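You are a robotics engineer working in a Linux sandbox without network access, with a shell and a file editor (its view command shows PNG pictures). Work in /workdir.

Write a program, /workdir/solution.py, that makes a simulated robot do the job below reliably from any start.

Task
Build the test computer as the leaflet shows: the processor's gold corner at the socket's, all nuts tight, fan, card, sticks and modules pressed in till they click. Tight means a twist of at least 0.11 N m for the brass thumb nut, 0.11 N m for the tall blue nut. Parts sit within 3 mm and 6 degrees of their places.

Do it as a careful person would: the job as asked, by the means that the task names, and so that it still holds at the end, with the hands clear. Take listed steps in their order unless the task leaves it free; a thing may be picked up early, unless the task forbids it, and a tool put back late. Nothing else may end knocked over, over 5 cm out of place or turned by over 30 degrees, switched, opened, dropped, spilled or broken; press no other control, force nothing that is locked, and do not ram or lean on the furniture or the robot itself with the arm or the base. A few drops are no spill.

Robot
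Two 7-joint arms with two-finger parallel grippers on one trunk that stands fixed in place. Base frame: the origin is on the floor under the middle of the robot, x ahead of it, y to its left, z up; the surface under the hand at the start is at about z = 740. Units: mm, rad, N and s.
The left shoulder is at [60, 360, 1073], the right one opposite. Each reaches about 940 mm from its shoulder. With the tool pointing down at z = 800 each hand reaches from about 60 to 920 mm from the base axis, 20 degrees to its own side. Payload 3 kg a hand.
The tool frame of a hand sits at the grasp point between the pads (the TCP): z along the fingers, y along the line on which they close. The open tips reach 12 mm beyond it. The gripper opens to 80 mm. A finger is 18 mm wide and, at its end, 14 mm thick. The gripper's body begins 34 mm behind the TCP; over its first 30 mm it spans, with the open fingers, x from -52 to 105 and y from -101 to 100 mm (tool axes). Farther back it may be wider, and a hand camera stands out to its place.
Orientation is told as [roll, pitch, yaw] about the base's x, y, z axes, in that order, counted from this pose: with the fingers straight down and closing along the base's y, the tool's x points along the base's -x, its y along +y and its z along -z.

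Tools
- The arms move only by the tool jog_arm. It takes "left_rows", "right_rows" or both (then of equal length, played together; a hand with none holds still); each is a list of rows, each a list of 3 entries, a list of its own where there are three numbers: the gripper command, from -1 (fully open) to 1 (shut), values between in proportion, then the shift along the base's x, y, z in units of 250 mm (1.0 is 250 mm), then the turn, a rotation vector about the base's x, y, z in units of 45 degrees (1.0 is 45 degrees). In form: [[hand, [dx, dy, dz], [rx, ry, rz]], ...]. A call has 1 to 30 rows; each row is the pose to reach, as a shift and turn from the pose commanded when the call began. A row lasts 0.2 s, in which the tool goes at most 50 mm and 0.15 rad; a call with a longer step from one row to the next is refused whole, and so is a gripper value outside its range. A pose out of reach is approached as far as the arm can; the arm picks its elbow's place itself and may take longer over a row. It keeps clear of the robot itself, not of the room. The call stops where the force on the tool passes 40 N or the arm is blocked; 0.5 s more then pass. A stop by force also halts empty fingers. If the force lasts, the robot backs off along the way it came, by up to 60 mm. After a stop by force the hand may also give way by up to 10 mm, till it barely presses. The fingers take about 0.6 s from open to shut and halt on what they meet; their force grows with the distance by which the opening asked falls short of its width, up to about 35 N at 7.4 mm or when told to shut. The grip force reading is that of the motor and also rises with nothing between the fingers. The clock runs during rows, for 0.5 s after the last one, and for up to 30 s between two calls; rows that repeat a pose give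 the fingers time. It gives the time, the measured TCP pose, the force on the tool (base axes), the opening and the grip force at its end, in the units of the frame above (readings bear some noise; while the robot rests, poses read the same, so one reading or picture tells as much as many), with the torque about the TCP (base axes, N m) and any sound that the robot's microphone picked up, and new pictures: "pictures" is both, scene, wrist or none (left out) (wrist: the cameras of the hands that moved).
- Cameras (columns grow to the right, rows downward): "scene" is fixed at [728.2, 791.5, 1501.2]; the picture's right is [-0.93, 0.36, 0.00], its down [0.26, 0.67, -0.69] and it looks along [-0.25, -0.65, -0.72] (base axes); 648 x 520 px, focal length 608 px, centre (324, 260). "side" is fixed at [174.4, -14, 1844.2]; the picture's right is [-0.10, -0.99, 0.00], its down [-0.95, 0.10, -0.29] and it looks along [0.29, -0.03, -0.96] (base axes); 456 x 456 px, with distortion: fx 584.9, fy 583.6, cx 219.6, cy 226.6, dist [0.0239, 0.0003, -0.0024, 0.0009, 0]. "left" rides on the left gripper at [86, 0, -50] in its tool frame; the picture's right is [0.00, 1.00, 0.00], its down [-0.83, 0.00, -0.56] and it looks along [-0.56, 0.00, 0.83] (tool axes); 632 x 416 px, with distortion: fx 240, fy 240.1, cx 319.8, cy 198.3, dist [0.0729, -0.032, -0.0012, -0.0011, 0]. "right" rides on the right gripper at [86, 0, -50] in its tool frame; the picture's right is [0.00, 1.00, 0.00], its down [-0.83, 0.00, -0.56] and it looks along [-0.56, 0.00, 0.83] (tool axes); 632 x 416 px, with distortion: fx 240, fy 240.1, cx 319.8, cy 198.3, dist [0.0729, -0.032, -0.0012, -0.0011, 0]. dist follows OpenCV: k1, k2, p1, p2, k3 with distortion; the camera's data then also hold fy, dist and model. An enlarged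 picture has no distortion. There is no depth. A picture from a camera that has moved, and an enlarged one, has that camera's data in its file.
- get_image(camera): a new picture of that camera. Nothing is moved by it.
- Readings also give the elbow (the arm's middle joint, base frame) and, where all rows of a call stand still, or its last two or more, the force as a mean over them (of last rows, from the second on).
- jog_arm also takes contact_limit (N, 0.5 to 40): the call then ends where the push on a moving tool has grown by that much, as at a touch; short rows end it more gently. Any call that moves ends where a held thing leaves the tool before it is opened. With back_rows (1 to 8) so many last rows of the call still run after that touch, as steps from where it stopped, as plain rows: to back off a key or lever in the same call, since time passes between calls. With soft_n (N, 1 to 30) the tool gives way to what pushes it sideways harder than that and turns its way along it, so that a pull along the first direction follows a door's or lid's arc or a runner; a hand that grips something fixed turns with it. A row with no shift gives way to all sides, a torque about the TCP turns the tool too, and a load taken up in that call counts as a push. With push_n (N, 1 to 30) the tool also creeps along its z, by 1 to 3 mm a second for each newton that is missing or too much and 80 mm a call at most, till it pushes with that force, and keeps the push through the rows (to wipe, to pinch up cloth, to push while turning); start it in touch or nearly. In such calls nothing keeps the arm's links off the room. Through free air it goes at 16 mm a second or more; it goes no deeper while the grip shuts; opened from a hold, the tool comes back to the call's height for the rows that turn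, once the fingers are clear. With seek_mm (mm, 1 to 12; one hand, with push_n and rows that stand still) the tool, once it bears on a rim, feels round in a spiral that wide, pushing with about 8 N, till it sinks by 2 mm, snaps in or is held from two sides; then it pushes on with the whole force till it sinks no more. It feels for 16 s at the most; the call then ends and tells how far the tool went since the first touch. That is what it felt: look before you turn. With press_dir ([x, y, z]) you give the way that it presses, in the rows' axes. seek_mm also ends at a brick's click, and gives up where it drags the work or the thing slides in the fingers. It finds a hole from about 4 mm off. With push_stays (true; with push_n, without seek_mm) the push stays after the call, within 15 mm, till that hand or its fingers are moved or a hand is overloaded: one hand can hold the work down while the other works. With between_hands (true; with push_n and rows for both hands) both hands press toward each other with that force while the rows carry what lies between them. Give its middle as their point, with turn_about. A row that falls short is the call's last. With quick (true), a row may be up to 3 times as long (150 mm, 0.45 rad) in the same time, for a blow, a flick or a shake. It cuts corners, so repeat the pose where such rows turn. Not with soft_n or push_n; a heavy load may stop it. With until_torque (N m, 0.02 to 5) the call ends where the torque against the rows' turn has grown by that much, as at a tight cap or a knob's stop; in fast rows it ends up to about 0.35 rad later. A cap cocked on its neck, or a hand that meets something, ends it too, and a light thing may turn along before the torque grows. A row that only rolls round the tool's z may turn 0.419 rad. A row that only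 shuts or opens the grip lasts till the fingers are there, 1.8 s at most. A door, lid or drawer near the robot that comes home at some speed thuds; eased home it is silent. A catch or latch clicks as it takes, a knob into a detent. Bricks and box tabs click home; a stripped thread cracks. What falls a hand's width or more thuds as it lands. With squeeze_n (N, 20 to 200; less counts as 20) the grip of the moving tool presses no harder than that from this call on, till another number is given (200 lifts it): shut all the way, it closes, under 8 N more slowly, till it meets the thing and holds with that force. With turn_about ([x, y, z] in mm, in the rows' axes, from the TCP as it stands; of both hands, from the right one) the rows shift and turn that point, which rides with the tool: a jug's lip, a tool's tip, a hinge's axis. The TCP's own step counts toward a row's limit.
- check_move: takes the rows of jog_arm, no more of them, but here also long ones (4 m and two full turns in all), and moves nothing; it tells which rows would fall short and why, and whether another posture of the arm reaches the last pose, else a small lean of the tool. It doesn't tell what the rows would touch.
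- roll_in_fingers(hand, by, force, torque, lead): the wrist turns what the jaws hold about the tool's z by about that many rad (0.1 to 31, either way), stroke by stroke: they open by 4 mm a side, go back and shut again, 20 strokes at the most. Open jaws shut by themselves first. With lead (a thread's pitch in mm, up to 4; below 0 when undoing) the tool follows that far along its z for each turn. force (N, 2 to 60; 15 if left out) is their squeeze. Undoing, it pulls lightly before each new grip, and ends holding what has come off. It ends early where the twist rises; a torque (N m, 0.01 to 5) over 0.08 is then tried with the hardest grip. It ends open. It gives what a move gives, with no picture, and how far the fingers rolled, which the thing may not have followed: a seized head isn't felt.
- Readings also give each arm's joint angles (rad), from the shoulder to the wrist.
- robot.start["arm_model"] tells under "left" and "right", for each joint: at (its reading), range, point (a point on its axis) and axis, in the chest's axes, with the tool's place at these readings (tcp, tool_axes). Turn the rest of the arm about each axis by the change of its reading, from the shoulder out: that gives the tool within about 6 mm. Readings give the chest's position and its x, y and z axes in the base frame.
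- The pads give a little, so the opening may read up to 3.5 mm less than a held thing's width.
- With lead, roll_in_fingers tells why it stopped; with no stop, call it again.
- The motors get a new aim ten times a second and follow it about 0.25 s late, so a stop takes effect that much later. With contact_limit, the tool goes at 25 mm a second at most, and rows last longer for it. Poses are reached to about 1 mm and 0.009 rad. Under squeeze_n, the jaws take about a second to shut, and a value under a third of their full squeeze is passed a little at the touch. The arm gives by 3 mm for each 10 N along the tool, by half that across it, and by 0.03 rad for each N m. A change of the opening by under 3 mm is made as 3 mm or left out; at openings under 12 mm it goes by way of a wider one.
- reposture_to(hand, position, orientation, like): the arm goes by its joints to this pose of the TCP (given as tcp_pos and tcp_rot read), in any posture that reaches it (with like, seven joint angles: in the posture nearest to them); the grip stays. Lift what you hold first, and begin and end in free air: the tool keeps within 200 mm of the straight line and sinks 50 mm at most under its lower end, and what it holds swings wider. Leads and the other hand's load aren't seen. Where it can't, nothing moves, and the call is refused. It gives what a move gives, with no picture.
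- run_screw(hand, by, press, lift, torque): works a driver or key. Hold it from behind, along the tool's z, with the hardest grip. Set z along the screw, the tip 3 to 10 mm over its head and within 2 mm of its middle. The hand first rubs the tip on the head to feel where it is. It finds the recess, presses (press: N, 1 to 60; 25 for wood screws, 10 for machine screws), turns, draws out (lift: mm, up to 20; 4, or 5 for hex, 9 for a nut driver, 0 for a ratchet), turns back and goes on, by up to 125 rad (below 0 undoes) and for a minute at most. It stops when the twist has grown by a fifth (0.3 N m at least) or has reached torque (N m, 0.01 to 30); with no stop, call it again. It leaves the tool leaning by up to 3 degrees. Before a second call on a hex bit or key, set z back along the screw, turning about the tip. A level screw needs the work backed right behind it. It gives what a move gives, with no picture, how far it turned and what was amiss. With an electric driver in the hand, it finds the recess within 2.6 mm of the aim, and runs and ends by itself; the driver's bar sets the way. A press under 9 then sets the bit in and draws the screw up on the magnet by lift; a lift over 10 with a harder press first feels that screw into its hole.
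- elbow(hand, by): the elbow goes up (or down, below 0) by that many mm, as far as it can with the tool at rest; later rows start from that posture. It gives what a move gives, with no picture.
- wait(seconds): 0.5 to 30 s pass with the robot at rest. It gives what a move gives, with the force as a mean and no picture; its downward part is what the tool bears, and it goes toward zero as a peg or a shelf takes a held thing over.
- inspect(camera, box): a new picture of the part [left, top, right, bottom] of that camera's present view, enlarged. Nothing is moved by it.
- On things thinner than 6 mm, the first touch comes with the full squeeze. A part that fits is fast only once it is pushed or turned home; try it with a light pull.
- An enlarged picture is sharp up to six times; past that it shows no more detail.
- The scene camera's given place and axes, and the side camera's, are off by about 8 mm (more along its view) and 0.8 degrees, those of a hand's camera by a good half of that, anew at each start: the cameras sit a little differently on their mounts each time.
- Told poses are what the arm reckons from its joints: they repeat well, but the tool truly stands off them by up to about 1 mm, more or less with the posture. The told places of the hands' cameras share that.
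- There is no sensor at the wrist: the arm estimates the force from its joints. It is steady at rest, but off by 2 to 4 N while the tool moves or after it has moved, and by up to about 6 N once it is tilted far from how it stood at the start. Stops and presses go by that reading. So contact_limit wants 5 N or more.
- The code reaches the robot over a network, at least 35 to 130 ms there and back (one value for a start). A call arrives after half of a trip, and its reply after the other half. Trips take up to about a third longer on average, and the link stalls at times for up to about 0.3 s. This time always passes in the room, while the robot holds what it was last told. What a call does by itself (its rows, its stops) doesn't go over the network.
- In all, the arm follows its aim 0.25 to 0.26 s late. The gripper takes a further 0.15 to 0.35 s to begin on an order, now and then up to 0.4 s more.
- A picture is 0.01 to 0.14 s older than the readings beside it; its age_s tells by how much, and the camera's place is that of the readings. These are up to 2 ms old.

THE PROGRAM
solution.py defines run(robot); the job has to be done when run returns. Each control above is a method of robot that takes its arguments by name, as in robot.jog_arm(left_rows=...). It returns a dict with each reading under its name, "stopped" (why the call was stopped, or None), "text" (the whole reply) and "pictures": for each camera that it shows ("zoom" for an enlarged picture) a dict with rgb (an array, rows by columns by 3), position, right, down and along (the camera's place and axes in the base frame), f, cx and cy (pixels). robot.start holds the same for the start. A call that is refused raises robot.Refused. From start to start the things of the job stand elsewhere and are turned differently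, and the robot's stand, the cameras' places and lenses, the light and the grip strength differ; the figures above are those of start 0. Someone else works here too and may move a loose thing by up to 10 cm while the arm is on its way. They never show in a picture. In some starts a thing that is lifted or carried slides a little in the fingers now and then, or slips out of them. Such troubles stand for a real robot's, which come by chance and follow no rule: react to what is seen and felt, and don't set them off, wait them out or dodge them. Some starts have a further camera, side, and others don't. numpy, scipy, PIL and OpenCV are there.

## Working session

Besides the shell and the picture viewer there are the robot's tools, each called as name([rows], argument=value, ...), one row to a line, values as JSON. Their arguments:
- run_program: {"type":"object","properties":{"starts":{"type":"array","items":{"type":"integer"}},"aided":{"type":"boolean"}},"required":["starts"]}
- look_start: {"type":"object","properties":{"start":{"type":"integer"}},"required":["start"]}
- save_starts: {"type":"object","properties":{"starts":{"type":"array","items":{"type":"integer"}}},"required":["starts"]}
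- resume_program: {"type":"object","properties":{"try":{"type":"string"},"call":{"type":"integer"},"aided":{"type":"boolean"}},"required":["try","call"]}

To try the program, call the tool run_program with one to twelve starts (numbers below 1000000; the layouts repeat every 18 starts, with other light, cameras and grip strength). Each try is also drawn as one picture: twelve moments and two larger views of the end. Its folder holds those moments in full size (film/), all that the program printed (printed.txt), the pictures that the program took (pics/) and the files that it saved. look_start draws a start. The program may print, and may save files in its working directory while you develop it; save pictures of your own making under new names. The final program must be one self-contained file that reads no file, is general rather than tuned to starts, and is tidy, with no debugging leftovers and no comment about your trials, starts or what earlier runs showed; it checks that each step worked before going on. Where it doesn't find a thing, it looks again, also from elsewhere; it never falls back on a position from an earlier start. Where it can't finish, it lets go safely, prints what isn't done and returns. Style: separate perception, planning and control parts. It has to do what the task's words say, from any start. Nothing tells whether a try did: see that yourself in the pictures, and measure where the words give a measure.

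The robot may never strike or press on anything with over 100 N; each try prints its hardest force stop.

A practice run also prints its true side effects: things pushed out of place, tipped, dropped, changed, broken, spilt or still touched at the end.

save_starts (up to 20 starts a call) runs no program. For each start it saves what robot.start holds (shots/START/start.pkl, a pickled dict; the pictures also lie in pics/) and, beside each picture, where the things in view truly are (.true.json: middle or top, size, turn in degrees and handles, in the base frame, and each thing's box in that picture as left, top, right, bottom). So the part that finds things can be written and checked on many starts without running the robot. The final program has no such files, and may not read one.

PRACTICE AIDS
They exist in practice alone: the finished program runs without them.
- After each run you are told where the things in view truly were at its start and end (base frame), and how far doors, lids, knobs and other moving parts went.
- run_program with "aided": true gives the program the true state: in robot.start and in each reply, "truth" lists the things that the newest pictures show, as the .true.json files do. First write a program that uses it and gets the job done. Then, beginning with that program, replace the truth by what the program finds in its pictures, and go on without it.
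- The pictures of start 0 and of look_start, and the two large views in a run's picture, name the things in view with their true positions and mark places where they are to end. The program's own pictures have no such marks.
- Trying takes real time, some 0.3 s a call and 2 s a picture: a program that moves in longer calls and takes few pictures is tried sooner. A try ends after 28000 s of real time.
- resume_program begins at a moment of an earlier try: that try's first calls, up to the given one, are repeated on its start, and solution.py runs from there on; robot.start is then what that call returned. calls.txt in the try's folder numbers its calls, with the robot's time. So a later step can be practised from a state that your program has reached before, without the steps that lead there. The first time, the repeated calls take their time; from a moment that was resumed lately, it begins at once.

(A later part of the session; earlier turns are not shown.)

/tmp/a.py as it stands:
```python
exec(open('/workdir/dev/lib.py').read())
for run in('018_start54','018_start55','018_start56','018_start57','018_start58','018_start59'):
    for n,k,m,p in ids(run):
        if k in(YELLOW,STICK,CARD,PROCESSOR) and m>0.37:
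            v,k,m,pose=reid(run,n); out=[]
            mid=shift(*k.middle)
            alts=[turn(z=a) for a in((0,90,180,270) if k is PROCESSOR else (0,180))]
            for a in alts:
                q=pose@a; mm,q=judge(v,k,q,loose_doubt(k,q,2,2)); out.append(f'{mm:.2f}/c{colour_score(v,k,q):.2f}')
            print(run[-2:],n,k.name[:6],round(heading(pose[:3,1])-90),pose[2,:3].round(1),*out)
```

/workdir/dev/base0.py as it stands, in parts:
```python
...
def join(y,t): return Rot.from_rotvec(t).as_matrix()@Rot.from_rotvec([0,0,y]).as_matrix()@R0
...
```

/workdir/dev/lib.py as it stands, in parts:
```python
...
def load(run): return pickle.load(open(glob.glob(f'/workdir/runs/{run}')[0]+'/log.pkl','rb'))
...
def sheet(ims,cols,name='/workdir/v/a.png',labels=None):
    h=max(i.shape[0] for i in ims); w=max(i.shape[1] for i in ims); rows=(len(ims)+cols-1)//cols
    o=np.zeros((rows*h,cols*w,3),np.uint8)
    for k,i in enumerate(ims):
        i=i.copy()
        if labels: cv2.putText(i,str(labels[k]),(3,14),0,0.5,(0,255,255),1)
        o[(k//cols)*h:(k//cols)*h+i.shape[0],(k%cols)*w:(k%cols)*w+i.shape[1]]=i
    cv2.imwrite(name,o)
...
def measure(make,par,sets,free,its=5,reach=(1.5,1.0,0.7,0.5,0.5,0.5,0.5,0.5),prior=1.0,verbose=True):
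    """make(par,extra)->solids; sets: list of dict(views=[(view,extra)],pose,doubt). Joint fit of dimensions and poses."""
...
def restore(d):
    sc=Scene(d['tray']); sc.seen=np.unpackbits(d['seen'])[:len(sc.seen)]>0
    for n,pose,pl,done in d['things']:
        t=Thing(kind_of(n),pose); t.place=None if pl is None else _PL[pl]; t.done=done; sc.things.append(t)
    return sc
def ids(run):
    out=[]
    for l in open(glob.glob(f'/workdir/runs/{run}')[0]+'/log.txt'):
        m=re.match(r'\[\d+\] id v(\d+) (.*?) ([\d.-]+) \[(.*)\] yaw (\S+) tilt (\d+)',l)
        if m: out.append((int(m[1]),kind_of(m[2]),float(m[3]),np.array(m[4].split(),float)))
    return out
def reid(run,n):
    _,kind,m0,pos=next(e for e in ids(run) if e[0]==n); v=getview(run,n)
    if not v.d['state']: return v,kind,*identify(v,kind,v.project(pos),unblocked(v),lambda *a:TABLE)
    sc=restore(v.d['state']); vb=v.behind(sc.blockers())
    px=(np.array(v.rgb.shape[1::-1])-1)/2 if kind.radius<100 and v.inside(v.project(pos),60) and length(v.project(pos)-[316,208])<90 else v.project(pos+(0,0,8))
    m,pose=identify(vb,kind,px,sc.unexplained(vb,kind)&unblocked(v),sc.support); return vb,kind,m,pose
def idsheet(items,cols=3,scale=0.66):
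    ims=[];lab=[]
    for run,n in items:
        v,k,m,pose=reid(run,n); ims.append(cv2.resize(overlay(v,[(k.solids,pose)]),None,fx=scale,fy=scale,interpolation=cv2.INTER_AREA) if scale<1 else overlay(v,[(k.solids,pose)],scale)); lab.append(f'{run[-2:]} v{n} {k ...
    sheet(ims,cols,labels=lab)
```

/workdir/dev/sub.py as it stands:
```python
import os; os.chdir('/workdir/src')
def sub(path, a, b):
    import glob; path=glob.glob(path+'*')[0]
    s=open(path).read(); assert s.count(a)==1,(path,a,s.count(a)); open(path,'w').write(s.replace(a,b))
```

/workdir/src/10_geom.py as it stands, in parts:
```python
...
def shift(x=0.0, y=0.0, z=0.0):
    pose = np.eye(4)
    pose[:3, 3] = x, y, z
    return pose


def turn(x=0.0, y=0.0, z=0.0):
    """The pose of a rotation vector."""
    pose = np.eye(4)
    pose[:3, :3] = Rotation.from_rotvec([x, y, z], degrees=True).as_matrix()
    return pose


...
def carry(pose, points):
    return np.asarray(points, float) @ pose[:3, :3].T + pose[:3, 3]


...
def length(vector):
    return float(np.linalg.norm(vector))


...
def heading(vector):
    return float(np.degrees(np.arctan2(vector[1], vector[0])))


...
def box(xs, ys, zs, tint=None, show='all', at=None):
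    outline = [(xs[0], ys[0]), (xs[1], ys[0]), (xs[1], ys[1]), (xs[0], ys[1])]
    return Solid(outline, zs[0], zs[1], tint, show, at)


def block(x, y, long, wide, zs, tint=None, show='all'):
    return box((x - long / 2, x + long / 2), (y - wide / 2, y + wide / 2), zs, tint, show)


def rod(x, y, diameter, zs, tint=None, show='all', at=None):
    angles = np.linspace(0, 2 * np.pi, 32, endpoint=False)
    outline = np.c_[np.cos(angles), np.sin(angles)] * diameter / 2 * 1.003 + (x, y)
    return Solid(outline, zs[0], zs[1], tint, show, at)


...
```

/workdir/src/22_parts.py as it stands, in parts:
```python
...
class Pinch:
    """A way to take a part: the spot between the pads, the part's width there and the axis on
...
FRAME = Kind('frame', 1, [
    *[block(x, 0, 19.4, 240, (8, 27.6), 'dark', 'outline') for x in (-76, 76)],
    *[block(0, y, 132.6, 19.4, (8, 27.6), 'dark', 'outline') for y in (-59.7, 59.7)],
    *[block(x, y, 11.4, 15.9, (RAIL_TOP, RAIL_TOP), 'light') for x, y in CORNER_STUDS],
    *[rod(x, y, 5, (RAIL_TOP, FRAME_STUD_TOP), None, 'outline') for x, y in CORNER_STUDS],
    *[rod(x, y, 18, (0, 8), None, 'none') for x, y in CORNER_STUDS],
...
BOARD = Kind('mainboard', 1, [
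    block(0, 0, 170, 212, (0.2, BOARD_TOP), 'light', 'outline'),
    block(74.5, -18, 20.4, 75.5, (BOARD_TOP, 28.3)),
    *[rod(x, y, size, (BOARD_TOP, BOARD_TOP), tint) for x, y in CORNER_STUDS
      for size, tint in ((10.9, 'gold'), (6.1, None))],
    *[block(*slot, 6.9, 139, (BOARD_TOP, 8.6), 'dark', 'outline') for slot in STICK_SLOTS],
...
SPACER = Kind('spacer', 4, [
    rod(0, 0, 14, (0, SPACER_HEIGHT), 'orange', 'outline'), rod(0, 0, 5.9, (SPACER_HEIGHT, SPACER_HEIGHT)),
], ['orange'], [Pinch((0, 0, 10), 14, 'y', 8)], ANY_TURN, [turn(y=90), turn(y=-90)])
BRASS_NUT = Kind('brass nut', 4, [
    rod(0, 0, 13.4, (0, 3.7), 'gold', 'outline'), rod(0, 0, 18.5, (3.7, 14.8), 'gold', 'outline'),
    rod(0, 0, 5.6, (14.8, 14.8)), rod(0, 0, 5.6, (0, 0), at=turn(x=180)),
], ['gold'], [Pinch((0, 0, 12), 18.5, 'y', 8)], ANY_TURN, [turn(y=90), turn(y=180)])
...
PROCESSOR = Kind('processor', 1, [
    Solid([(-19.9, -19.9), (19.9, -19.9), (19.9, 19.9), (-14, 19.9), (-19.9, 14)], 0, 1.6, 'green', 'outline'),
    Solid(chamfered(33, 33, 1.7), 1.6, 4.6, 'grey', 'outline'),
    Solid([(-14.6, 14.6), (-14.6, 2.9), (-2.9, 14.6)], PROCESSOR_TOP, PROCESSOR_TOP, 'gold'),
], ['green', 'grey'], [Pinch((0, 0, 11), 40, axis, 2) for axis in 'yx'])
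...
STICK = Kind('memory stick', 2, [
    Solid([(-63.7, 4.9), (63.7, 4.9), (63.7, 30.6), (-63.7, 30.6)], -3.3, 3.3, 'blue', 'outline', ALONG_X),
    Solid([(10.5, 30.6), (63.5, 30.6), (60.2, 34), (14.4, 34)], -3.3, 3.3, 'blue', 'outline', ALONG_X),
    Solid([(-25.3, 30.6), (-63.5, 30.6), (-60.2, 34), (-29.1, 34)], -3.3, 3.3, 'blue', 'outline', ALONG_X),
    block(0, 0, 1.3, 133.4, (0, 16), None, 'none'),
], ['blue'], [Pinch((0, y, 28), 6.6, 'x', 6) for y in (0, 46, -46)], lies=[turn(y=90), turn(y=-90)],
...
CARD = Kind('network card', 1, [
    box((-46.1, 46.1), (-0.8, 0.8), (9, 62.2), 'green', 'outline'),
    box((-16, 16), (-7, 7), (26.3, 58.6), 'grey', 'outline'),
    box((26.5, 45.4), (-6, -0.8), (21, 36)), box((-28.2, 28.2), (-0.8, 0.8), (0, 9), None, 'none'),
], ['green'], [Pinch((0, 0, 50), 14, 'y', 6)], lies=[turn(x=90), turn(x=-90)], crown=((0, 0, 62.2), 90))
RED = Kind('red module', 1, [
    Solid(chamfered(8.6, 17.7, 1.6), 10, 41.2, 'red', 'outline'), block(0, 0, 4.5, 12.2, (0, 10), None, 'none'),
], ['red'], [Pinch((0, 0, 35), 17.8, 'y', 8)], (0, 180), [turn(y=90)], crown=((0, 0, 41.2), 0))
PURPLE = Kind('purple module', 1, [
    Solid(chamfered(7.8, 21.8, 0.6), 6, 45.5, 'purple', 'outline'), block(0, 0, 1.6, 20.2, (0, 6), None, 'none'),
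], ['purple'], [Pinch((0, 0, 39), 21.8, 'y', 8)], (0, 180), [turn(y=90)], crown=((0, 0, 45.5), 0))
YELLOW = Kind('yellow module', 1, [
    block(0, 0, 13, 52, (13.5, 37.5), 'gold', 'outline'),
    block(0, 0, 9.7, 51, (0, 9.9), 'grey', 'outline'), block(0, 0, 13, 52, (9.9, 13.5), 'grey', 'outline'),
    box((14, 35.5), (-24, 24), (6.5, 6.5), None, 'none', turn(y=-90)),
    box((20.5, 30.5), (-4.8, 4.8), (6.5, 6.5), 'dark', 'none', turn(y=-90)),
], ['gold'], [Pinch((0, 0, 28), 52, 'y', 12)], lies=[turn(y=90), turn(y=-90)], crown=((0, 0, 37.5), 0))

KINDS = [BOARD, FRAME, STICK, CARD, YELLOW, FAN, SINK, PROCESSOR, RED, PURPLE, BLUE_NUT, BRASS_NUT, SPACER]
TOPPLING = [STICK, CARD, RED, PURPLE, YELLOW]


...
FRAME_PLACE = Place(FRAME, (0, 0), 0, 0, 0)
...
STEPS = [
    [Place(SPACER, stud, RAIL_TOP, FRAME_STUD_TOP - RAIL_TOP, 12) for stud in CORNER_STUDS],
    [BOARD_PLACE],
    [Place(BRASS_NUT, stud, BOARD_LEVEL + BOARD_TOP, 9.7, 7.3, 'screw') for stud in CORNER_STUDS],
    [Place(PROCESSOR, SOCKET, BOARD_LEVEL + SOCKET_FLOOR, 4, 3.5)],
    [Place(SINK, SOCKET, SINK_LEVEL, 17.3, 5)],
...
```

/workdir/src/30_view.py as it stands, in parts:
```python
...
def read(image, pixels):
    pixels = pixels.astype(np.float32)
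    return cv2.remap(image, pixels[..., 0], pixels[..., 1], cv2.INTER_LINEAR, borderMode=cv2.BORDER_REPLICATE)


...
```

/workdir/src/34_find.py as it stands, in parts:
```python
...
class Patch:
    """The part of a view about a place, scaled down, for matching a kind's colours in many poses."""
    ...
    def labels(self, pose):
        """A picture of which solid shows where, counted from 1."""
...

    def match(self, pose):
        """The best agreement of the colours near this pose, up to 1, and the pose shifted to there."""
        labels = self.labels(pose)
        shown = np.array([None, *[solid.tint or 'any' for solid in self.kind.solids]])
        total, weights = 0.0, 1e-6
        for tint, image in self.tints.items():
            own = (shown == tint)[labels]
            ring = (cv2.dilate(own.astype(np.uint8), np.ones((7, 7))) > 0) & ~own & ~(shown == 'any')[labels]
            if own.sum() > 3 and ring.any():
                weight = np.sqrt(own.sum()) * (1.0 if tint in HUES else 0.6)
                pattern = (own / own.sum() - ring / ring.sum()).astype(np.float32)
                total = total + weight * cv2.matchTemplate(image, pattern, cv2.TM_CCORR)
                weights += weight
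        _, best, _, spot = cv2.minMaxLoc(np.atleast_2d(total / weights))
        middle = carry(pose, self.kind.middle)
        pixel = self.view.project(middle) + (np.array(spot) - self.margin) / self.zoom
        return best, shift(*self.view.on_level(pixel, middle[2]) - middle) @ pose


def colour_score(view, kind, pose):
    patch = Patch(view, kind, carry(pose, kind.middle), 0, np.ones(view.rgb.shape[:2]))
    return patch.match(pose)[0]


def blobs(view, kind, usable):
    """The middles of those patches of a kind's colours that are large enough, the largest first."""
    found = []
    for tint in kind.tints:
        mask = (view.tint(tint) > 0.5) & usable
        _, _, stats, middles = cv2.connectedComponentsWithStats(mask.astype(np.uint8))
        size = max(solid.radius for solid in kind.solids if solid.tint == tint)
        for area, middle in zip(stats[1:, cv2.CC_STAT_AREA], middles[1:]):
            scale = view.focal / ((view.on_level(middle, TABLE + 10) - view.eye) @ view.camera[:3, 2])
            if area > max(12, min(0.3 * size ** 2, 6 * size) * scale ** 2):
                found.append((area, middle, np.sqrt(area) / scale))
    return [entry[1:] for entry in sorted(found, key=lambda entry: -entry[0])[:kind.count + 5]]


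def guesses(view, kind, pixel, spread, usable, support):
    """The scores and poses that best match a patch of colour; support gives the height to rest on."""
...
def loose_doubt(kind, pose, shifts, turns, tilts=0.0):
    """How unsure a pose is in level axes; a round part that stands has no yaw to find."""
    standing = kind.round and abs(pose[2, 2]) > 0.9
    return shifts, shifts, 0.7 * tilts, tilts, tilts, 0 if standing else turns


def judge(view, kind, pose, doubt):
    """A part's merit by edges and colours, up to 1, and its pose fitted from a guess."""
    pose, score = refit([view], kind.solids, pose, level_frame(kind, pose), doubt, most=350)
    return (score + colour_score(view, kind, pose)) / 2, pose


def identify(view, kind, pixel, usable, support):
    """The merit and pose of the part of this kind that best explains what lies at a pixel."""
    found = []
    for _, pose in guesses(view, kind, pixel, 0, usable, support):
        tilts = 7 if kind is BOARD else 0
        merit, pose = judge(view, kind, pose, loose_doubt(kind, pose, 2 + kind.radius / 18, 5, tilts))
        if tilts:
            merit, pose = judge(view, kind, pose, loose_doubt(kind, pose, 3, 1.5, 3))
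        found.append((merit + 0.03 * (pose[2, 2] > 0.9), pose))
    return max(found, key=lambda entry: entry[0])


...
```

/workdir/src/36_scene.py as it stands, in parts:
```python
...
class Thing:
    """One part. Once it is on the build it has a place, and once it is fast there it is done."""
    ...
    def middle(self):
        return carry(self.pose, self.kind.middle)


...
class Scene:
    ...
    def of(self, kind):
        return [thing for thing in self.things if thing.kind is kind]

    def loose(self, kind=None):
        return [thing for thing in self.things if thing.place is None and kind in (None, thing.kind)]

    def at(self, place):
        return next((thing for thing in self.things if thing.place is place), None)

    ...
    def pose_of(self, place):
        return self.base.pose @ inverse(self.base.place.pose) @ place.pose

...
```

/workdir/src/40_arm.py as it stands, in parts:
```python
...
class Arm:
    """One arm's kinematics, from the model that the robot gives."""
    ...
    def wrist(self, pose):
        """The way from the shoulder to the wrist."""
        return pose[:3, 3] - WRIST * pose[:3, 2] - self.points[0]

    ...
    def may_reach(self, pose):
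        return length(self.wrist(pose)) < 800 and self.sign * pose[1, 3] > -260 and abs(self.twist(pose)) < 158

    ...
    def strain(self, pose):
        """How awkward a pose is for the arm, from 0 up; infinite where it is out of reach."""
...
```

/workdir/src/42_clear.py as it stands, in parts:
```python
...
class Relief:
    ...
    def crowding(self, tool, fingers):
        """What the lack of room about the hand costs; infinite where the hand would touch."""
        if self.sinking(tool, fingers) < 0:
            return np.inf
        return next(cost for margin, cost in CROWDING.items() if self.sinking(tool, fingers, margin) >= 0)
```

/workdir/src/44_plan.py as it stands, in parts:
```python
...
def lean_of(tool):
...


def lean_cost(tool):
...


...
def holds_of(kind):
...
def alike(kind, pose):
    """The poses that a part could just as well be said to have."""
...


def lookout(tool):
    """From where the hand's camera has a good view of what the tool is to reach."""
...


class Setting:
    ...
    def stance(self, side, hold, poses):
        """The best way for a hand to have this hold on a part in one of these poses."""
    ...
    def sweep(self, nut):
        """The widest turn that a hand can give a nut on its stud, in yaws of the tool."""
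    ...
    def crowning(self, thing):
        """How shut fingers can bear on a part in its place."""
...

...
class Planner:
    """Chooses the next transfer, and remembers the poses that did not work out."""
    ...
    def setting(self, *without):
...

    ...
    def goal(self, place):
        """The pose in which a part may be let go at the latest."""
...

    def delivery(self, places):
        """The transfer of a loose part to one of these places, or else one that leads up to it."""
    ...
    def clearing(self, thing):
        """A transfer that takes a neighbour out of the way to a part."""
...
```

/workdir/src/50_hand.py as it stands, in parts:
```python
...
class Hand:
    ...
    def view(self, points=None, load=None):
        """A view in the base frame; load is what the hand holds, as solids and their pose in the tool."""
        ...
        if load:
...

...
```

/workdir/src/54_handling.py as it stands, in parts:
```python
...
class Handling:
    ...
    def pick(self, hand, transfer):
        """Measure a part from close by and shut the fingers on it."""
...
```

```bash
cd /workdir; cat > /tmp/e.py <<'E'
exec(open('/workdir/dev/sub.py').read())
sub('22',"""    block(0, 0, 13, 52, (13.5, 37.5), 'gold', 'outline'),
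""","""    block(0, 0, 13, 52, (35.5, 37.5), 'gold', 'outline'), block(5.5, 0, 2, 48, (13.5, 35.4), 'gold', 'outline'),
    *[block(0, y, 13, 2, (13.5, 35.5), 'gold', 'outline') for y in (-25, 25)],
""")
sub('22',"""    box((14, 35.5), (-24, 24), (6.5, 6.5), None, 'none', turn(y=-90)),
    box((20.5, 30.5), (-4.8, 4.8), (6.5, 6.5), 'dark', 'none', turn(y=-90)),
""","""    block(1, 0, 7, 9.6, (20.5, 30.5), 'plain', 'none'), *[rod(0, y, 5, (13.5, 24), 'plain', 'none') for y in (-14, 14)],
""")
sub('34',"""    found = []
    for _, pose in guesses(view, kind, pixel, 0, usable, support):
        tilts = 7 if kind is BOARD else 0
        merit, pose = judge(view, kind, pose, loose_doubt(kind, pose, 2 + kind.radius / 18, 5, tilts))
        if tilts:
            merit, pose = judge(view, kind, pose, loose_doubt(kind, pose, 3, 1.5, 3))
        found.append((merit + 0.03 * (pose[2, 2] > 0.9), pose))
    return max(found, key=lambda entry: entry[0])
""","""    def likelihood(fit):
        return fit[0] + 0.03 * (fit[1][2, 2] > 0.9) + 0.05 * (kind in KEYED and np.trace(fit[1][:3, :3]) > 2.9)

    found, tilts = [], 7 * (kind is BOARD)
    for _, pose in guesses(view, kind, pixel, 0, usable, support):
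        fit = judge(view, kind, pose, loose_doubt(kind, pose, 2 + kind.radius / 18, 5, tilts))
        found.append(judge(view, kind, fit[1], loose_doubt(kind, pose, 3, 1.5, 3)) if tilts else fit)
    if kind in KEYED:
        flipped = max(found, key=likelihood)[1] @ turn(z=180)
        found.append(judge(view, kind, flipped, loose_doubt(kind, flipped, 2, 2)))
    return max(found, key=likelihood)
""")
sub('34','''    """The merit and pose of the part of this kind that best explains what lies at a pixel."""
''','''    """The merit and pose of the part of this kind that best explains what lies at a pixel.

    In doubt a part is taken to stand, and a keyed one to stand the way round that it is fitted.
    """
''')
sub('22',"TOPPLING = [STICK, CARD, RED, PURPLE, YELLOW]\n","KEYED = [STICK, CARD, YELLOW]\nTOPPLING = KEYED + [RED, PURPLE]\n")
E
python3 /tmp/e.py; sed -i 's/k in(YELLOW,STICK,CARD,PROCESSOR)/k in(YELLOW,CARD)/' /tmp/a.py; python3 /tmp/a.py; cat > /tmp/b.py <<'E'
exec(open('/workdir/dev/lib.py').read())
items=[]
for s in range(54,60):
    run=f'018_start{s}'
    for n,k,m,p in ids(run):
        if k in(YELLOW,) and m>0.4: items.append((run,n))
idsheet(items,3,0.8)
E
python3 /tmp/b.py
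```

```text
54 15 yellow -267 [-1.  0.  0.] 0.59/c0.66 0.56/c0.58
54 37 networ 0 [0. 0. 1.] 0.60/c0.58 0.56/c0.58
55 14 yellow 0 [0. 0. 1.] 0.68/c0.74 0.50/c0.51
55 39 networ 0 [0. 0. 1.] 0.57/c0.59 0.53/c0.59
56 14 yellow 24 [1. 0. 0.] 0.65/c0.70 0.62/c0.65
56 48 networ 0 [0. 0. 1.] 0.62/c0.59 0.57/c0.59
57 13 yellow 41 [-1.  0.  0.] 0.56/c0.65 0.55/c0.62
57 39 networ 0 [0. 0. 1.] 0.59/c0.58 0.55/c0.58
58 13 yellow 12 [0. 0. 1.] 0.75/c0.80 0.60/c0.62
58 42 networ 0 [0. 0. 1.] 0.60/c0.59 0.56/c0.59
59 15 yellow -183 [1. 0. 0.] 0.66/c0.73 0.66/c0.72
59 32 networ 0 [0. 0. 1.] 0.49/c0.46 0.47/c0.47
59 40 networ 0 [0. 0. 1.] 0.59/c0.58 0.55/c0.58
```

View /workdir/v/a.png

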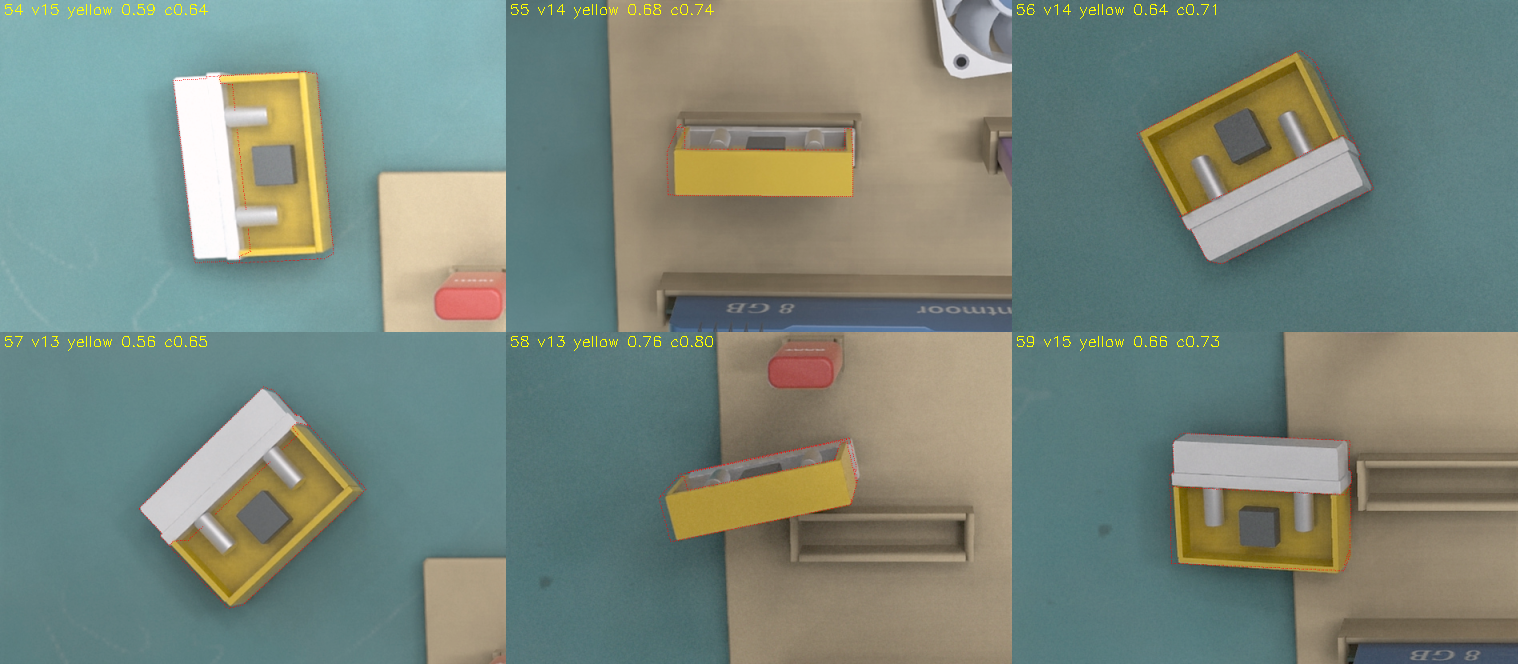

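```bash
cd /workdir; cat > /tmp/e.py <<'E'
exec(open('/workdir/dev/sub.py').read())
sub('22',"""    block(0, 0, 13, 52, (35.5, 37.5), 'gold', 'outline'), block(5.5, 0, 2, 48, (13.5, 35.4), 'gold', 'outline'),
    *[block(0, y, 13, 2, (13.5, 35.5), 'gold', 'outline') for y in (-25, 25)],
""","""    block(0, 0, 13, 50.4, (35.5, 37.5), 'gold', 'outline'), block(5.5, 0, 2, 46.4, (13.5, 35.4), 'gold', 'outline'),
    *[block(0, y, 13, 2, (13.5, 35.5), 'gold', 'outline') for y in (-24.2, 24.2)],
""")
sub('34',"""def colour_score(view, kind, pose):
    patch = Patch(view, kind, carry(pose, kind.middle), 0, np.ones(view.rgb.shape[:2]))
    return patch.match(pose)[0]
""","""def patch_at(view, kind, pose):
    return Patch(view, kind, carry(pose, kind.middle), 0, np.ones(view.rgb.shape[:2]))


def colour_score(view, kind, pose):
    return patch_at(view, kind, pose).match(pose)[0]
""")
sub('34',"""    def match(self, pose):
""","""    def agreement(self, pose):
        \"\"\"The share of the part's pixels that have the colour which they should have.\"\"\"
        shown = np.array([None, *[solid.tint for solid in self.kind.solids]])[self.labels(pose)]
        inner = [cv2.erode((shown == tint).astype(np.uint8), np.ones((3, 3))) > 0 for tint in self.tints]
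        return sum(image[own].sum() for own, image in zip(inner, self.tints.values())) / max(1, np.sum(inner))

    def match(self, pose):
""")
E
python3 /tmp/e.py; sed -i 's|c{colour_score(v,k,q):.2f}|a{patch_at(v,k,q).agreement(q):.2f}|; s/(YELLOW,CARD)/(YELLOW,CARD,STICK)/' /tmp/a.py; python3 /tmp/a.py; cat > /tmp/b.py <<'E'
exec(open('/workdir/dev/lib.py').read())
def make(p,x):
    return [block(0, 0, p['t'], p['w'], (13.5, p['h']), 'gold', 'outline'),block(0, 0, p['bt'], p['bw'], (0, p['f']), 'grey', 'outline'), block(0, 0, p['ft'], p['fw'], (p['f'], 13.5), 'grey', 'outline')]
sets=[]
for s in range(54,60):
    run=f'018_start{s}'
    for n,k,m,p in ids(run):
        if k in(YELLOW,) and m>0.4:
            v,k,m,pose=reid(run,n); sets.append(dict(views=[(v,0)],pose=pose,doubt=(1,1,0,0,0,1) if pose[2,2]>.9 else (0,1,1,1,0,0)))
measure(make,dict(t=13,w=50.4,h=37.5,bt=9.7,bw=51,f=9.9,ft=13,fw=52),sets,['t','w','h','bt','bw','f','ft','fw'])
E
python3 /tmp/b.py
```

```text
54 11 memory 0 [0. 0. 1.] 0.60/a0.67 0.53/a0.67
54 14 memory 0 [0. 0. 1.] 0.61/a0.68 0.55/a0.68
54 15 yellow -267 [-1.  0.  0.] 0.70/a0.92 0.66/a0.83
54 37 networ 0 [0. 0. 1.] 0.60/a0.68 0.56/a0.68
55 14 yellow 0 [0. 0. 1.] 0.72/a0.94 0.54/a0.72
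55 39 networ 0 [0. 0. 1.] 0.57/a0.68 0.53/a0.68
56 10 memory 0 [0. 0. 1.] 0.60/a0.66 0.54/a0.65
56 11 memory 0 [0. 0. 1.] 0.61/a0.65 0.55/a0.65
56 14 yellow 24 [1. 0. 0.] 0.75/a0.86 0.74/a0.97
56 48 networ 0 [0. 0. 1.] 0.62/a0.68 0.57/a0.68
57 11 memory 1 [0. 0. 1.] 0.67/a0.72 0.59/a0.71
57 12 memory 0 [0. 0. 1.] 0.65/a0.71 0.59/a0.71
57 13 yellow 41 [-1.  0.  0.] 0.68/a0.93 0.65/a0.83
57 39 networ 0 [0. 0. 1.] 0.59/a0.68 0.55/a0.68
58 11 memory 0 [0. 0. 1.] 0.62/a0.69 0.56/a0.68
58 12 memory 0 [0. 0. 1.] 0.61/a0.69 0.55/a0.69
58 13 yellow 12 [0. 0. 1.] 0.81/a0.98 0.66/a0.80
58 42 networ 0 [0. 0. 1.] 0.60/a0.68 0.56/a0.68
59 15 yellow -183 [1. 0. 0.] 0.68/a0.86 0.66/a0.96
59 32 networ 0 [0. 0. 1.] 0.49/a0.60 0.47/a0.60
59 40 networ 0 [0. 0. 1.] 0.59/a0.68 0.55/a0.68
rms 0.28 t=13.43 w=50.14 h=37.48 bt=9.01 bw=50.73 f=9.24 ft=12.54 fw=51.95
```

```bash
cd /workdir; cat > /tmp/e.py <<'E'
exec(open('/workdir/dev/sub.py').read())
sub('22',"block(0, 0, 13, 50.4, (35.5, 37.5)","block(0, 0, 13, 50.2, (35.5, 37.5)")
sub('22',"46.4, (13.5","46.2, (13.5")
sub('22',"(-24.2, 24.2)","(-24.1, 24.1)")
sub('22',"block(0, 0, 9.7, 51, (0, 9.9), 'grey', 'outline'), block(0, 0, 13, 52, (9.9, 13.5)","block(0, 0, 9.2, 50.7, (0, 9.4), 'grey', 'outline'), block(0, 0, 12.8, 52, (9.4, 13.5)")
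sub('22',"Pinch((0, 0, 28), 52, 'y', 12)","Pinch((0, 0, 28), 51, 'y', 12)")
sub('34',"""        return fit[0] + 0.03 * (fit[1][2, 2] > 0.9) + 0.05 * (kind in KEYED and np.trace(fit[1][:3, :3]) > 2.9)
""","""        merit, pose = fit
        if kind in KEYED:
            merit += patch_at(view, kind, pose).agreement(pose) + 0.05 * (np.trace(pose[:3, :3]) > 2.9)
        return merit + 0.03 * (pose[2, 2] > 0.9)
""")
E
python3 /tmp/e.py; python3 /tmp/a.py | grep yellow; cat > dev/t4.py <<'E'
# dry run of the planner on saved scenes
exec(open('/workdir/dev/lib.py').read())
def tl(T): return f'({T[0,3]:.0f},{T[1,3]:.0f} y{heading(T[:3,1])-90:.0f} p{np.degrees(np.arcsin(np.clip(T[2,0],-1,1))):.0f})'
def scene(n):
    d,truth=pickle.load(open(f'/workdir/dev/scene{n}.pkl','rb')); sc=restore(d); sc.seen[:]=True
    for t in sc.things:
        if t.kind in KEYED and np.trace(t.pose[:3,:3])<-0.9 and t.pose[2,2]>.9: t.pose=t.pose@turn(z=180)
        if t.kind is YELLOW and t.pose[2,0]>.9: t.pose=t.pose@turn(z=180)
    if not sc.of(PROCESSOR): sc.things.append(Thing(PROCESSOR,sc.tray@shift(-61.7,84.5,14)))
    for t in sc.of(FRAME): t.pose=shift(*sc.tray[:3,3])@shift(-10,275.5,0)
    return sc
for n in map(int,sys.argv[1:]):
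    s=pickle.load(open(f'/workdir/shots/{n}/start.pkl','rb')); arms={k:Arm(s,k) for k in('left','right')}
    sc=scene(n); P=Planner(sc,arms); t0=time.time(); out=[]
    for places in STEPS:
        places=list(places); k=places[0].kind; tries=0; out.append('| '+k.name[:3])
        while places and tries<12:
            tries+=1
            if not sc.loose(k):
                th=Thing(k,sc.pose_of(places[0])); th.place=places.pop(0); th.done=True; sc.things.append(th); out.append('miss'); continue
            tr=P.delivery(places)
            for th in sc.loose(k): tr=tr if tr.thing else P.clearing(th)
            if not tr.thing:
                out.append('FAIL'); th=sc.loose(k)[0]; th.place=places.pop(0); th.pose=sc.pose_of(th.place); continue
            P.busy_side=tr.pick.side; th=tr.thing
            txt=f'{tr.pick.side[0]}{tr.cost:.0f}'+(f'p{lean_of(tr.pick.tool):.0f}/{lean_of(tr.put.tool):.0f}' if max(lean_of(tr.pick.tool),lean_of(tr.put.tool))>13 else '')
            if tr.place:
                th.place=tr.place; th.pose=shift(z=2-tr.place.inside)@tr.put.part; places.remove(tr.place)
                if tr.place.fixing=='screw': sw=P.setting(th).sweep(th); txt+=f'~{sw.side[0]}{sw.first-sw.last:.0f}' if sw.cost<np.inf else '~FAIL'
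                if tr.place.fixing=='press': txt+=f'^{P.setting(th).crowning(th).cost:.0f}'+('o' if length(tr.hold.pinch.spot[:2])>5 else '')
            else: th.pose=tr.put.part; txt=f'[{th.kind.name[:3]} {txt}]'
            out.append(txt)
    print(n,*out,f'{time.time()-t0:.0f}s',flush=True)
E
timeout 550 python3 dev/t4.py 0 1 2 & timeout 550 python3 dev/t4.py 8 4 6; wait
```

```text
54 15 yellow -267 [-1.  0.  0.] 0.73/a0.94 0.72/a0.82
55 14 yellow 0 [0. 0. 1.] 0.73/a0.95 0.57/a0.72
56 14 yellow -156 [-1.  0.  0.] 0.76/a0.97 0.76/a0.84
57 13 yellow 41 [-1.  0.  0.] 0.70/a0.95 0.71/a0.83
58 13 yellow 12 [0. 0. 1.] 0.80/a0.98 0.67/a0.79
59 15 yellow -3 [-1.  0.  0.] 0.65/a0.95 0.66/a0.84
0 | spa l4 l4 [mai l1] FAIL miss | mai l8 | bra r2~r90 l2~l90 l2~l80 l26p42/48~l180 | pro r10 | hea r2 | blu r20p42/40~r50 [blu l38] l16p42/40~l50 | fan r2^1 | mem r11p16/16^1o r2^1o | net r2^0 | red r1^1 | pur r1^1 | yel r22p38/52^1 42s
1 | spa [bra l2] [mai l3p14/16] [bra l1] [bra l0] FAIL FAIL miss miss | mai l8 | bra l1~l90 l3~r90 l2~l180 miss | pro r10 | hea r2 | blu r0~r50 r21p42/40~r60 | fan r0^0 | mem r11p16/16^1o r2^1o | net r2^0 | red r1^0 | pur r1^1 | yel r1^0 125s
8 | spa l5 [bra l1] [blu r8] [bra r1] [blu l9] [bra l0] [bra l1] [mai l1] [bra l0] FAIL FAIL miss | mai FAIL | bra [blu r3] [yel r2] [blu l2] [bra l1] [blu l1] [blu l1] [blu l1] [blu l1] [blu l1] [blu l1] [blu l1] [blu l1] | pro [pro r33] l4 | hea [hea r15] l1 | blu [blu l34] l17p46/36~FAIL l25p33/48~l60 | fan [fan r15] l1^0 | mem FAIL FAIL | net FAIL | red FAIL | pur FAIL | yel FAIL 400s
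2 | spa r3 [spa l3] [bra l0] [mai l2] [bra l1] [spa l5] [spa l3] [spa l3] [spa l3] [spa l3] [spa l3] [spa l3] | mai l7 | bra l1~l90 r2~r90 r2~r180 r2~r80 | pro r17 | hea r1 | blu r20p38/44~r50 [blu l58p43/42] r19p33/48~r60 | fan r0^0 | mem r11p16/16^1o r2^1o | net r2^0 | red r1^0 | pur r1^1 | yel [yel r43] r24p42/48^0 302s
```

```bash
cd /workdir; cat > /tmp/a.py <<'E'
import sys; A=sys.argv[1:]; sys.argv=sys.argv[:1]
exec(open('/workdir/dev/t4.py').read())
ims=[]
for n in map(int,A):
    s=pickle.load(open(f'/workdir/shots/{n}/start.pkl','rb')); arms={k:Arm(s,k) for k in('left','right')}
    sc=scene(n); P=Planner(sc,arms); S=P.setting()
    H=S.relief.heights[150:660,40:1060]; im=cv2.applyColorMap(np.clip((H-740)*3.2,0,255).astype('u1'),cv2.COLORMAP_TURBO)[::-1,::-1].copy(); ims.append(cv2.resize(im,None,fx=.7,fy=.7,interpolation=cv2.INTER_AREA))
    print(n,sc.tray[:2,3].round())
    for t in sc.loose():
        S=P.setting(t); t0=time.time(); r=[]
        for side in arms:
            best=min([(h.cost+lean_cost(t.pose@h.tool)+S.stance(side,h,alike(t.kind,t.pose)).cost,lean_of(t.pose@h.tool)) for h in holds_of(t.kind) if lean_of(t.pose@h.tool)<50 and h.fits]) if t.kind in(SPACER,BOARD) else None
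            if best: r.append(f'{side[0]} {best[0]:.0f} p{best[1]:.0f}')
        if r: print('  ',t.kind.name,t.pose[:3,3].round(),t.pose[2,:3].round(1),*r,f'{time.time()-t0:.1f}s')
sheet(ims,2,labels=A)
E
python3 /tmp/a.py 0 1 2 8
```

```text
0 [ 634. -245.]
   spacer [519. 255. 740.] [0. 0. 1.] l 1 p8 r 9 p8 3.8s
   spacer [483. 198. 740.] [0. 0. 1.] l 1 p8 r 4 p0 3.3s
   spacer [683. 183. 747.] [1. 0. 0.] l inf p2 r inf p2 0.3s
   mainboard [594. 412. 754.] [-0.1  0.1  1. ] l 1 p6 r inf p4 0.8s
1 [ 634. -295.]
   spacer [442. 116. 747.] [-1.  0.  0.] l 2 p6 r 2 p2 0.5s
   spacer [573. 167. 747.] [-1.  0.  0.] l 17 p18 r inf p2 0.1s
   mainboard [544. 293. 758.] [-0.1  0.1  1. ] l 1 p14 r inf p6 0.2s
2 [ 634. -295.]
   spacer [429.  33. 740.] [0. 0. 1.] l 1 p4 r 1 p0 3.3s
   spacer [516. 216. 747.] [-1.  0.  0.] l 2 p6 r 7 p2 0.2s
   spacer [496. 162. 747.] [1. 0. 0.] l 2 p6 r 4 p6 0.2s
   mainboard [695. 327. 755.] [-0.2  0.   1. ] l 1 p10 r inf p10 0.2s
   spacer [468. 391. 747.] [1. 0. 0.] l 3 p18 r inf p2 0.2s
8 [ 734. -295.]
   spacer [550. -67. 747.] [1. 0. 0.] l 1 p2 r 1 p2 0.3s
   spacer [585.  97. 747.] [-1.  0.  0.] l 2 p2 r 2 p6 0.4s
   mainboard [738. 298. 757.] [ 0. -0.  1.] l 0 p0 r inf p0 0.3s
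   spacer [540. 351. 740.] [0. 0. 1.] l 1 p4 r inf p0 1.9s
```

```bash
cd /workdir; ps aux | grep -c "t4.py"; grep -n "KEYED" src/*.py | cut -c1-140; grep -h " id .*\(spacer\|brass\)" runs/018_start5[4-9]/log.txt | awk '$5+0>0.45 || $6+0>0.45' | cut -c1-100 | awk '{print $NF}' | sort | uniq -c
```

```text
1
src/22_parts.py:149:KEYED = [STICK, CARD, YELLOW]
src/22_parts.py:150:TOPPLING = KEYED + [RED, PURPLE]
src/34_find.py:158:        if kind in KEYED:
src/34_find.py:166:    if kind in KEYED:
     49 0
```

View /workdir/v/a.png

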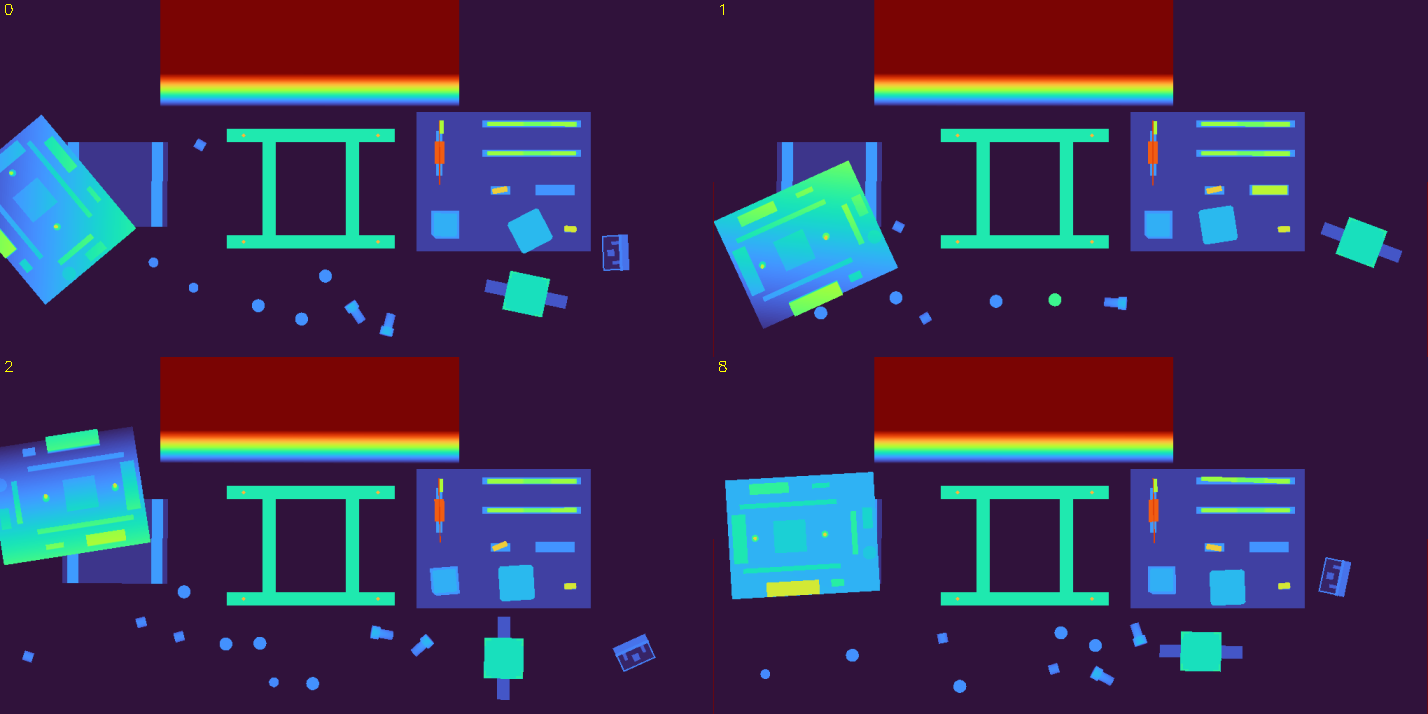

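```bash
cd /workdir; python3 - <<'E'
s=open('dev/t4.py').read()
s=s.replace("    if not sc.of(PROCESSOR)","""    for t in sc.things:
        if t.kind in(SPACER,BRASS_NUT): t.pose=shift(*t.middle[:2],740)
    if not sc.of(PROCESSOR)""")
open('dev/t4.py','w').write(s)
E
cat > /tmp/a.py <<'E'
import sys; A=sys.argv[1:]; sys.argv=sys.argv[:1]
exec(open('/workdir/dev/t4.py').read())
n=int(A[0]); s=pickle.load(open(f'/workdir/shots/{n}/start.pkl','rb')); arms={k:Arm(s,k) for k in('left','right')}
sc=scene(n); P=Planner(sc,arms)
def why(S,side,h,pose):
    a=arms[side]; tool=pose@h.tool
    if not a.may_reach(tool): return 'R' if length(a.wrist(tool))>=800 else 'T'
    if S.relief.crowding(tool,h.fingers)==np.inf: return 'C'
    if a.strain(tool)==np.inf: return 'S'
    if a.strain(lookout(tool))==np.inf: return 'L'
    return '.'
for places in STEPS:
    for pl in places:
        k=pl.kind; th=(sc.loose(k) or [None])[0]
        if k.name[:3] in A[1:]:
            S=P.setting(th)
            for pin in k.pinches:
              for name,pose in(('pick',th.pose),('put ',P.goal(pl))):
                for side in arms:
                  for sg in(1,-1):
                    hs=[h for h in holds_of(k) if h.pinch is pin and h.cost<=min(k.pinches.index(pin),1) and (h.tool[:3,1]@pin.axis)*sg>0 and lean_of(P.goal(pl)@h.tool)<41]
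                    r=''.join(why(S,side,h,pose) if h.fits else 'x' for h in hs)
                    if set(r)-set('RTx'): print(k.name[:3],pin.spot,name,side[0],sg,r,pose[:2,3].round())
        if th is None: th=Thing(k,np.eye(4)); sc.things.append(th)
        th.place=pl; th.pose=sc.pose_of(pl) if k is not BOARD else sc.at(FRAME_PLACE).pose@pl.pose
E
python3 /tmp/a.py 8 mai net red pur mem
```

```text
mai [ 74.5 -10.   25. ] pick l 1 xxxSSSS.............. [738. 298.]
mai [ 74.5 -10.   25. ] pick l -1 xx................... [738. 298.]
mai [ 74.5 -10.   25. ] put  l 1 xxxCRRRRRRRRRRRRRRRRR [724. -19.]
mai [ 74.5 -10.   25. ] put  l -1 xxRRRRRRRRRRRRRRRCCCC [724. -19.]
mai [ 74.5 -10.   25. ] put  r 1 xxxRRRRRRRRRCCCCCCCCC [724. -19.]
mai [ 74.5 -10.   25. ] put  r -1 xxCCCCCCCRRRRRRRRRRRR [724. -19.]
mem [ 0.  0. 28.] pick r 1 CCCCC..............xx [ 817. -334.]
mem [ 0.  0. 28.] pick r -1 CC................Cxx [ 817. -334.]
mem [ 0.  0. 28.] put  l 1 CCCCCCCCRRRRRRRRRRRxx [770. -37.]
mem [ 0.  0. 28.] put  l -1 RRRRRRRRRRRRRTTTTCCxx [770. -37.]
mem [ 0.  0. 28.] put  r 1 RRRRRRRRTTTTCCCCCCCxx [770. -37.]
mem [ 0.  0. 28.] put  r -1 CCCCCCCCCCCCCRRRRRRxx [770. -37.]
mem [ 0. 46. 28.] pick r 1 RCCCCCCCCC........xxx [ 817. -334.]
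mem [ 0. 46. 28.] pick r -1 xxxxxxx.........CCCCR [ 817. -334.]
mem [ 0. 46. 28.] put  l 1 CCCCCCCCCCCRRRRRRRxxx [770. -37.]
mem [ 0. 46. 28.] put  l -1 xxxxxxxRRRTTTTCCCCCCC [770. -37.]
mem [ 0. 46. 28.] put  r 1 RRRRRRRRRRRTTTTCCCxxx [770. -37.]
mem [ 0. 46. 28.] put  r -1 xxxxxxxCCCRRRRRRRRRRR [770. -37.]
mem [  0. -46.  28.] pick r 1 xxxxxxx.............. [ 817. -334.]
mem [  0. -46.  28.] pick r -1 CC................xxx [ 817. -334.]
mem [  0. -46.  28.] put  r 1 xxxxxxxTTCCCCCCCCCCCC [770. -37.]
mem [  0. -46.  28.] put  r -1 CCCCCCCCCCCCCCCCCRxxx [770. -37.]
mem [ 0.  0. 28.] pick r 1 CCCCCC.............xx [ 774. -335.]
mem [ 0.  0. 28.] pick r -1 CC................Cxx [ 774. -335.]
mem [ 0.  0. 28.] put  l 1 CCCCCCCCCCCCCCCCCCRxx [678. -37.]
mem [ 0.  0. 28.] put  r 1 TTTTTTTTTTTTTTTCCCCxx [678. -37.]
mem [ 0.  0. 28.] put  r -1 CCCCCCCCCCCCCCCCCCCxx [678. -37.]
mem [ 0. 46. 28.] pick r 1 CCCCCCCCCC........xxx [ 774. -335.]
mem [ 0. 46. 28.] pick r -1 xxxxxxx...........CCC [ 774. -335.]
mem [ 0. 46. 28.] put  l 1 ................CCxxx [678. -37.]
mem [ 0. 46. 28.] put  l -1 xxxxxxxTTTTTTTTTT.... [678. -37.]
mem [ 0. 46. 28.] put  r -1 xxxxxxx...........LLR [678. -37.]
mem [  0. -46.  28.] pick r 1 xxxxxxx.............. [ 774. -335.]
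mem [  0. -46.  28.] pick r -1 CC................xxx [ 774. -335.]
mem [  0. -46.  28.] put  l 1 xxxxxxx.......LRRRRRR [678. -37.]
mem [  0. -46.  28.] put  r 1 xxxxxxxTTTTT......... [678. -37.]
mem [  0. -46.  28.] put  r -1 ................CCxxx [678. -37.]
net [ 0.  0. 50.] pick r 1 xxx...........LRRRxxx [ 774. -203.]
net [ 0.  0. 50.] pick r -1 xxxRRRCCC.........xxx [ 774. -203.]
net [ 0.  0. 50.] put  l 1 xxx...........LSRRxxx [724.  55.]
net [ 0.  0. 50.] put  l -1 xxxRRSL...........xxx [724.  55.]
net [ 0.  0. 50.] put  r 1 xxx........LRRRRRRxxx [724.  55.]
net [ 0.  0. 50.] put  r -1 xxxRRRRRRL........xxx [724.  55.]
red [ 0.  0. 35.] pick r 1 C...................L [ 666. -390.]
red [ 0.  0. 35.] pick r -1 CCC.................S [ 666. -390.]
red [ 0.  0. 35.] put  l 1 CCCCCC....RRRRRRRRRRR [794.  27.]
red [ 0.  0. 35.] put  l -1 RRRRRRRRRRR....CCCCCC [794.  27.]
red [ 0.  0. 35.] put  r 1 CCCCCC..RRRRRRRRRRRRR [794.  27.]
red [ 0.  0. 35.] put  r -1 RRRRRRRRRRRRR..CCCCCC [794.  27.]
pur [ 0.  0. 39.] pick r 1 ..................LSR [ 721. -289.]
pur [ 0.  0. 39.] pick r -1 RCL.................. [ 721. -289.]
pur [ 0.  0. 39.] put  l 1 ................CCCRR [654.  11.]
pur [ 0.  0. 39.] put  l -1 RRCCC................ [654.  11.]
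pur [ 0.  0. 39.] put  r 1 ................CCCRR [654.  11.]
pur [ 0.  0. 39.] put  r -1 RRCCC................ [654.  11.]
```

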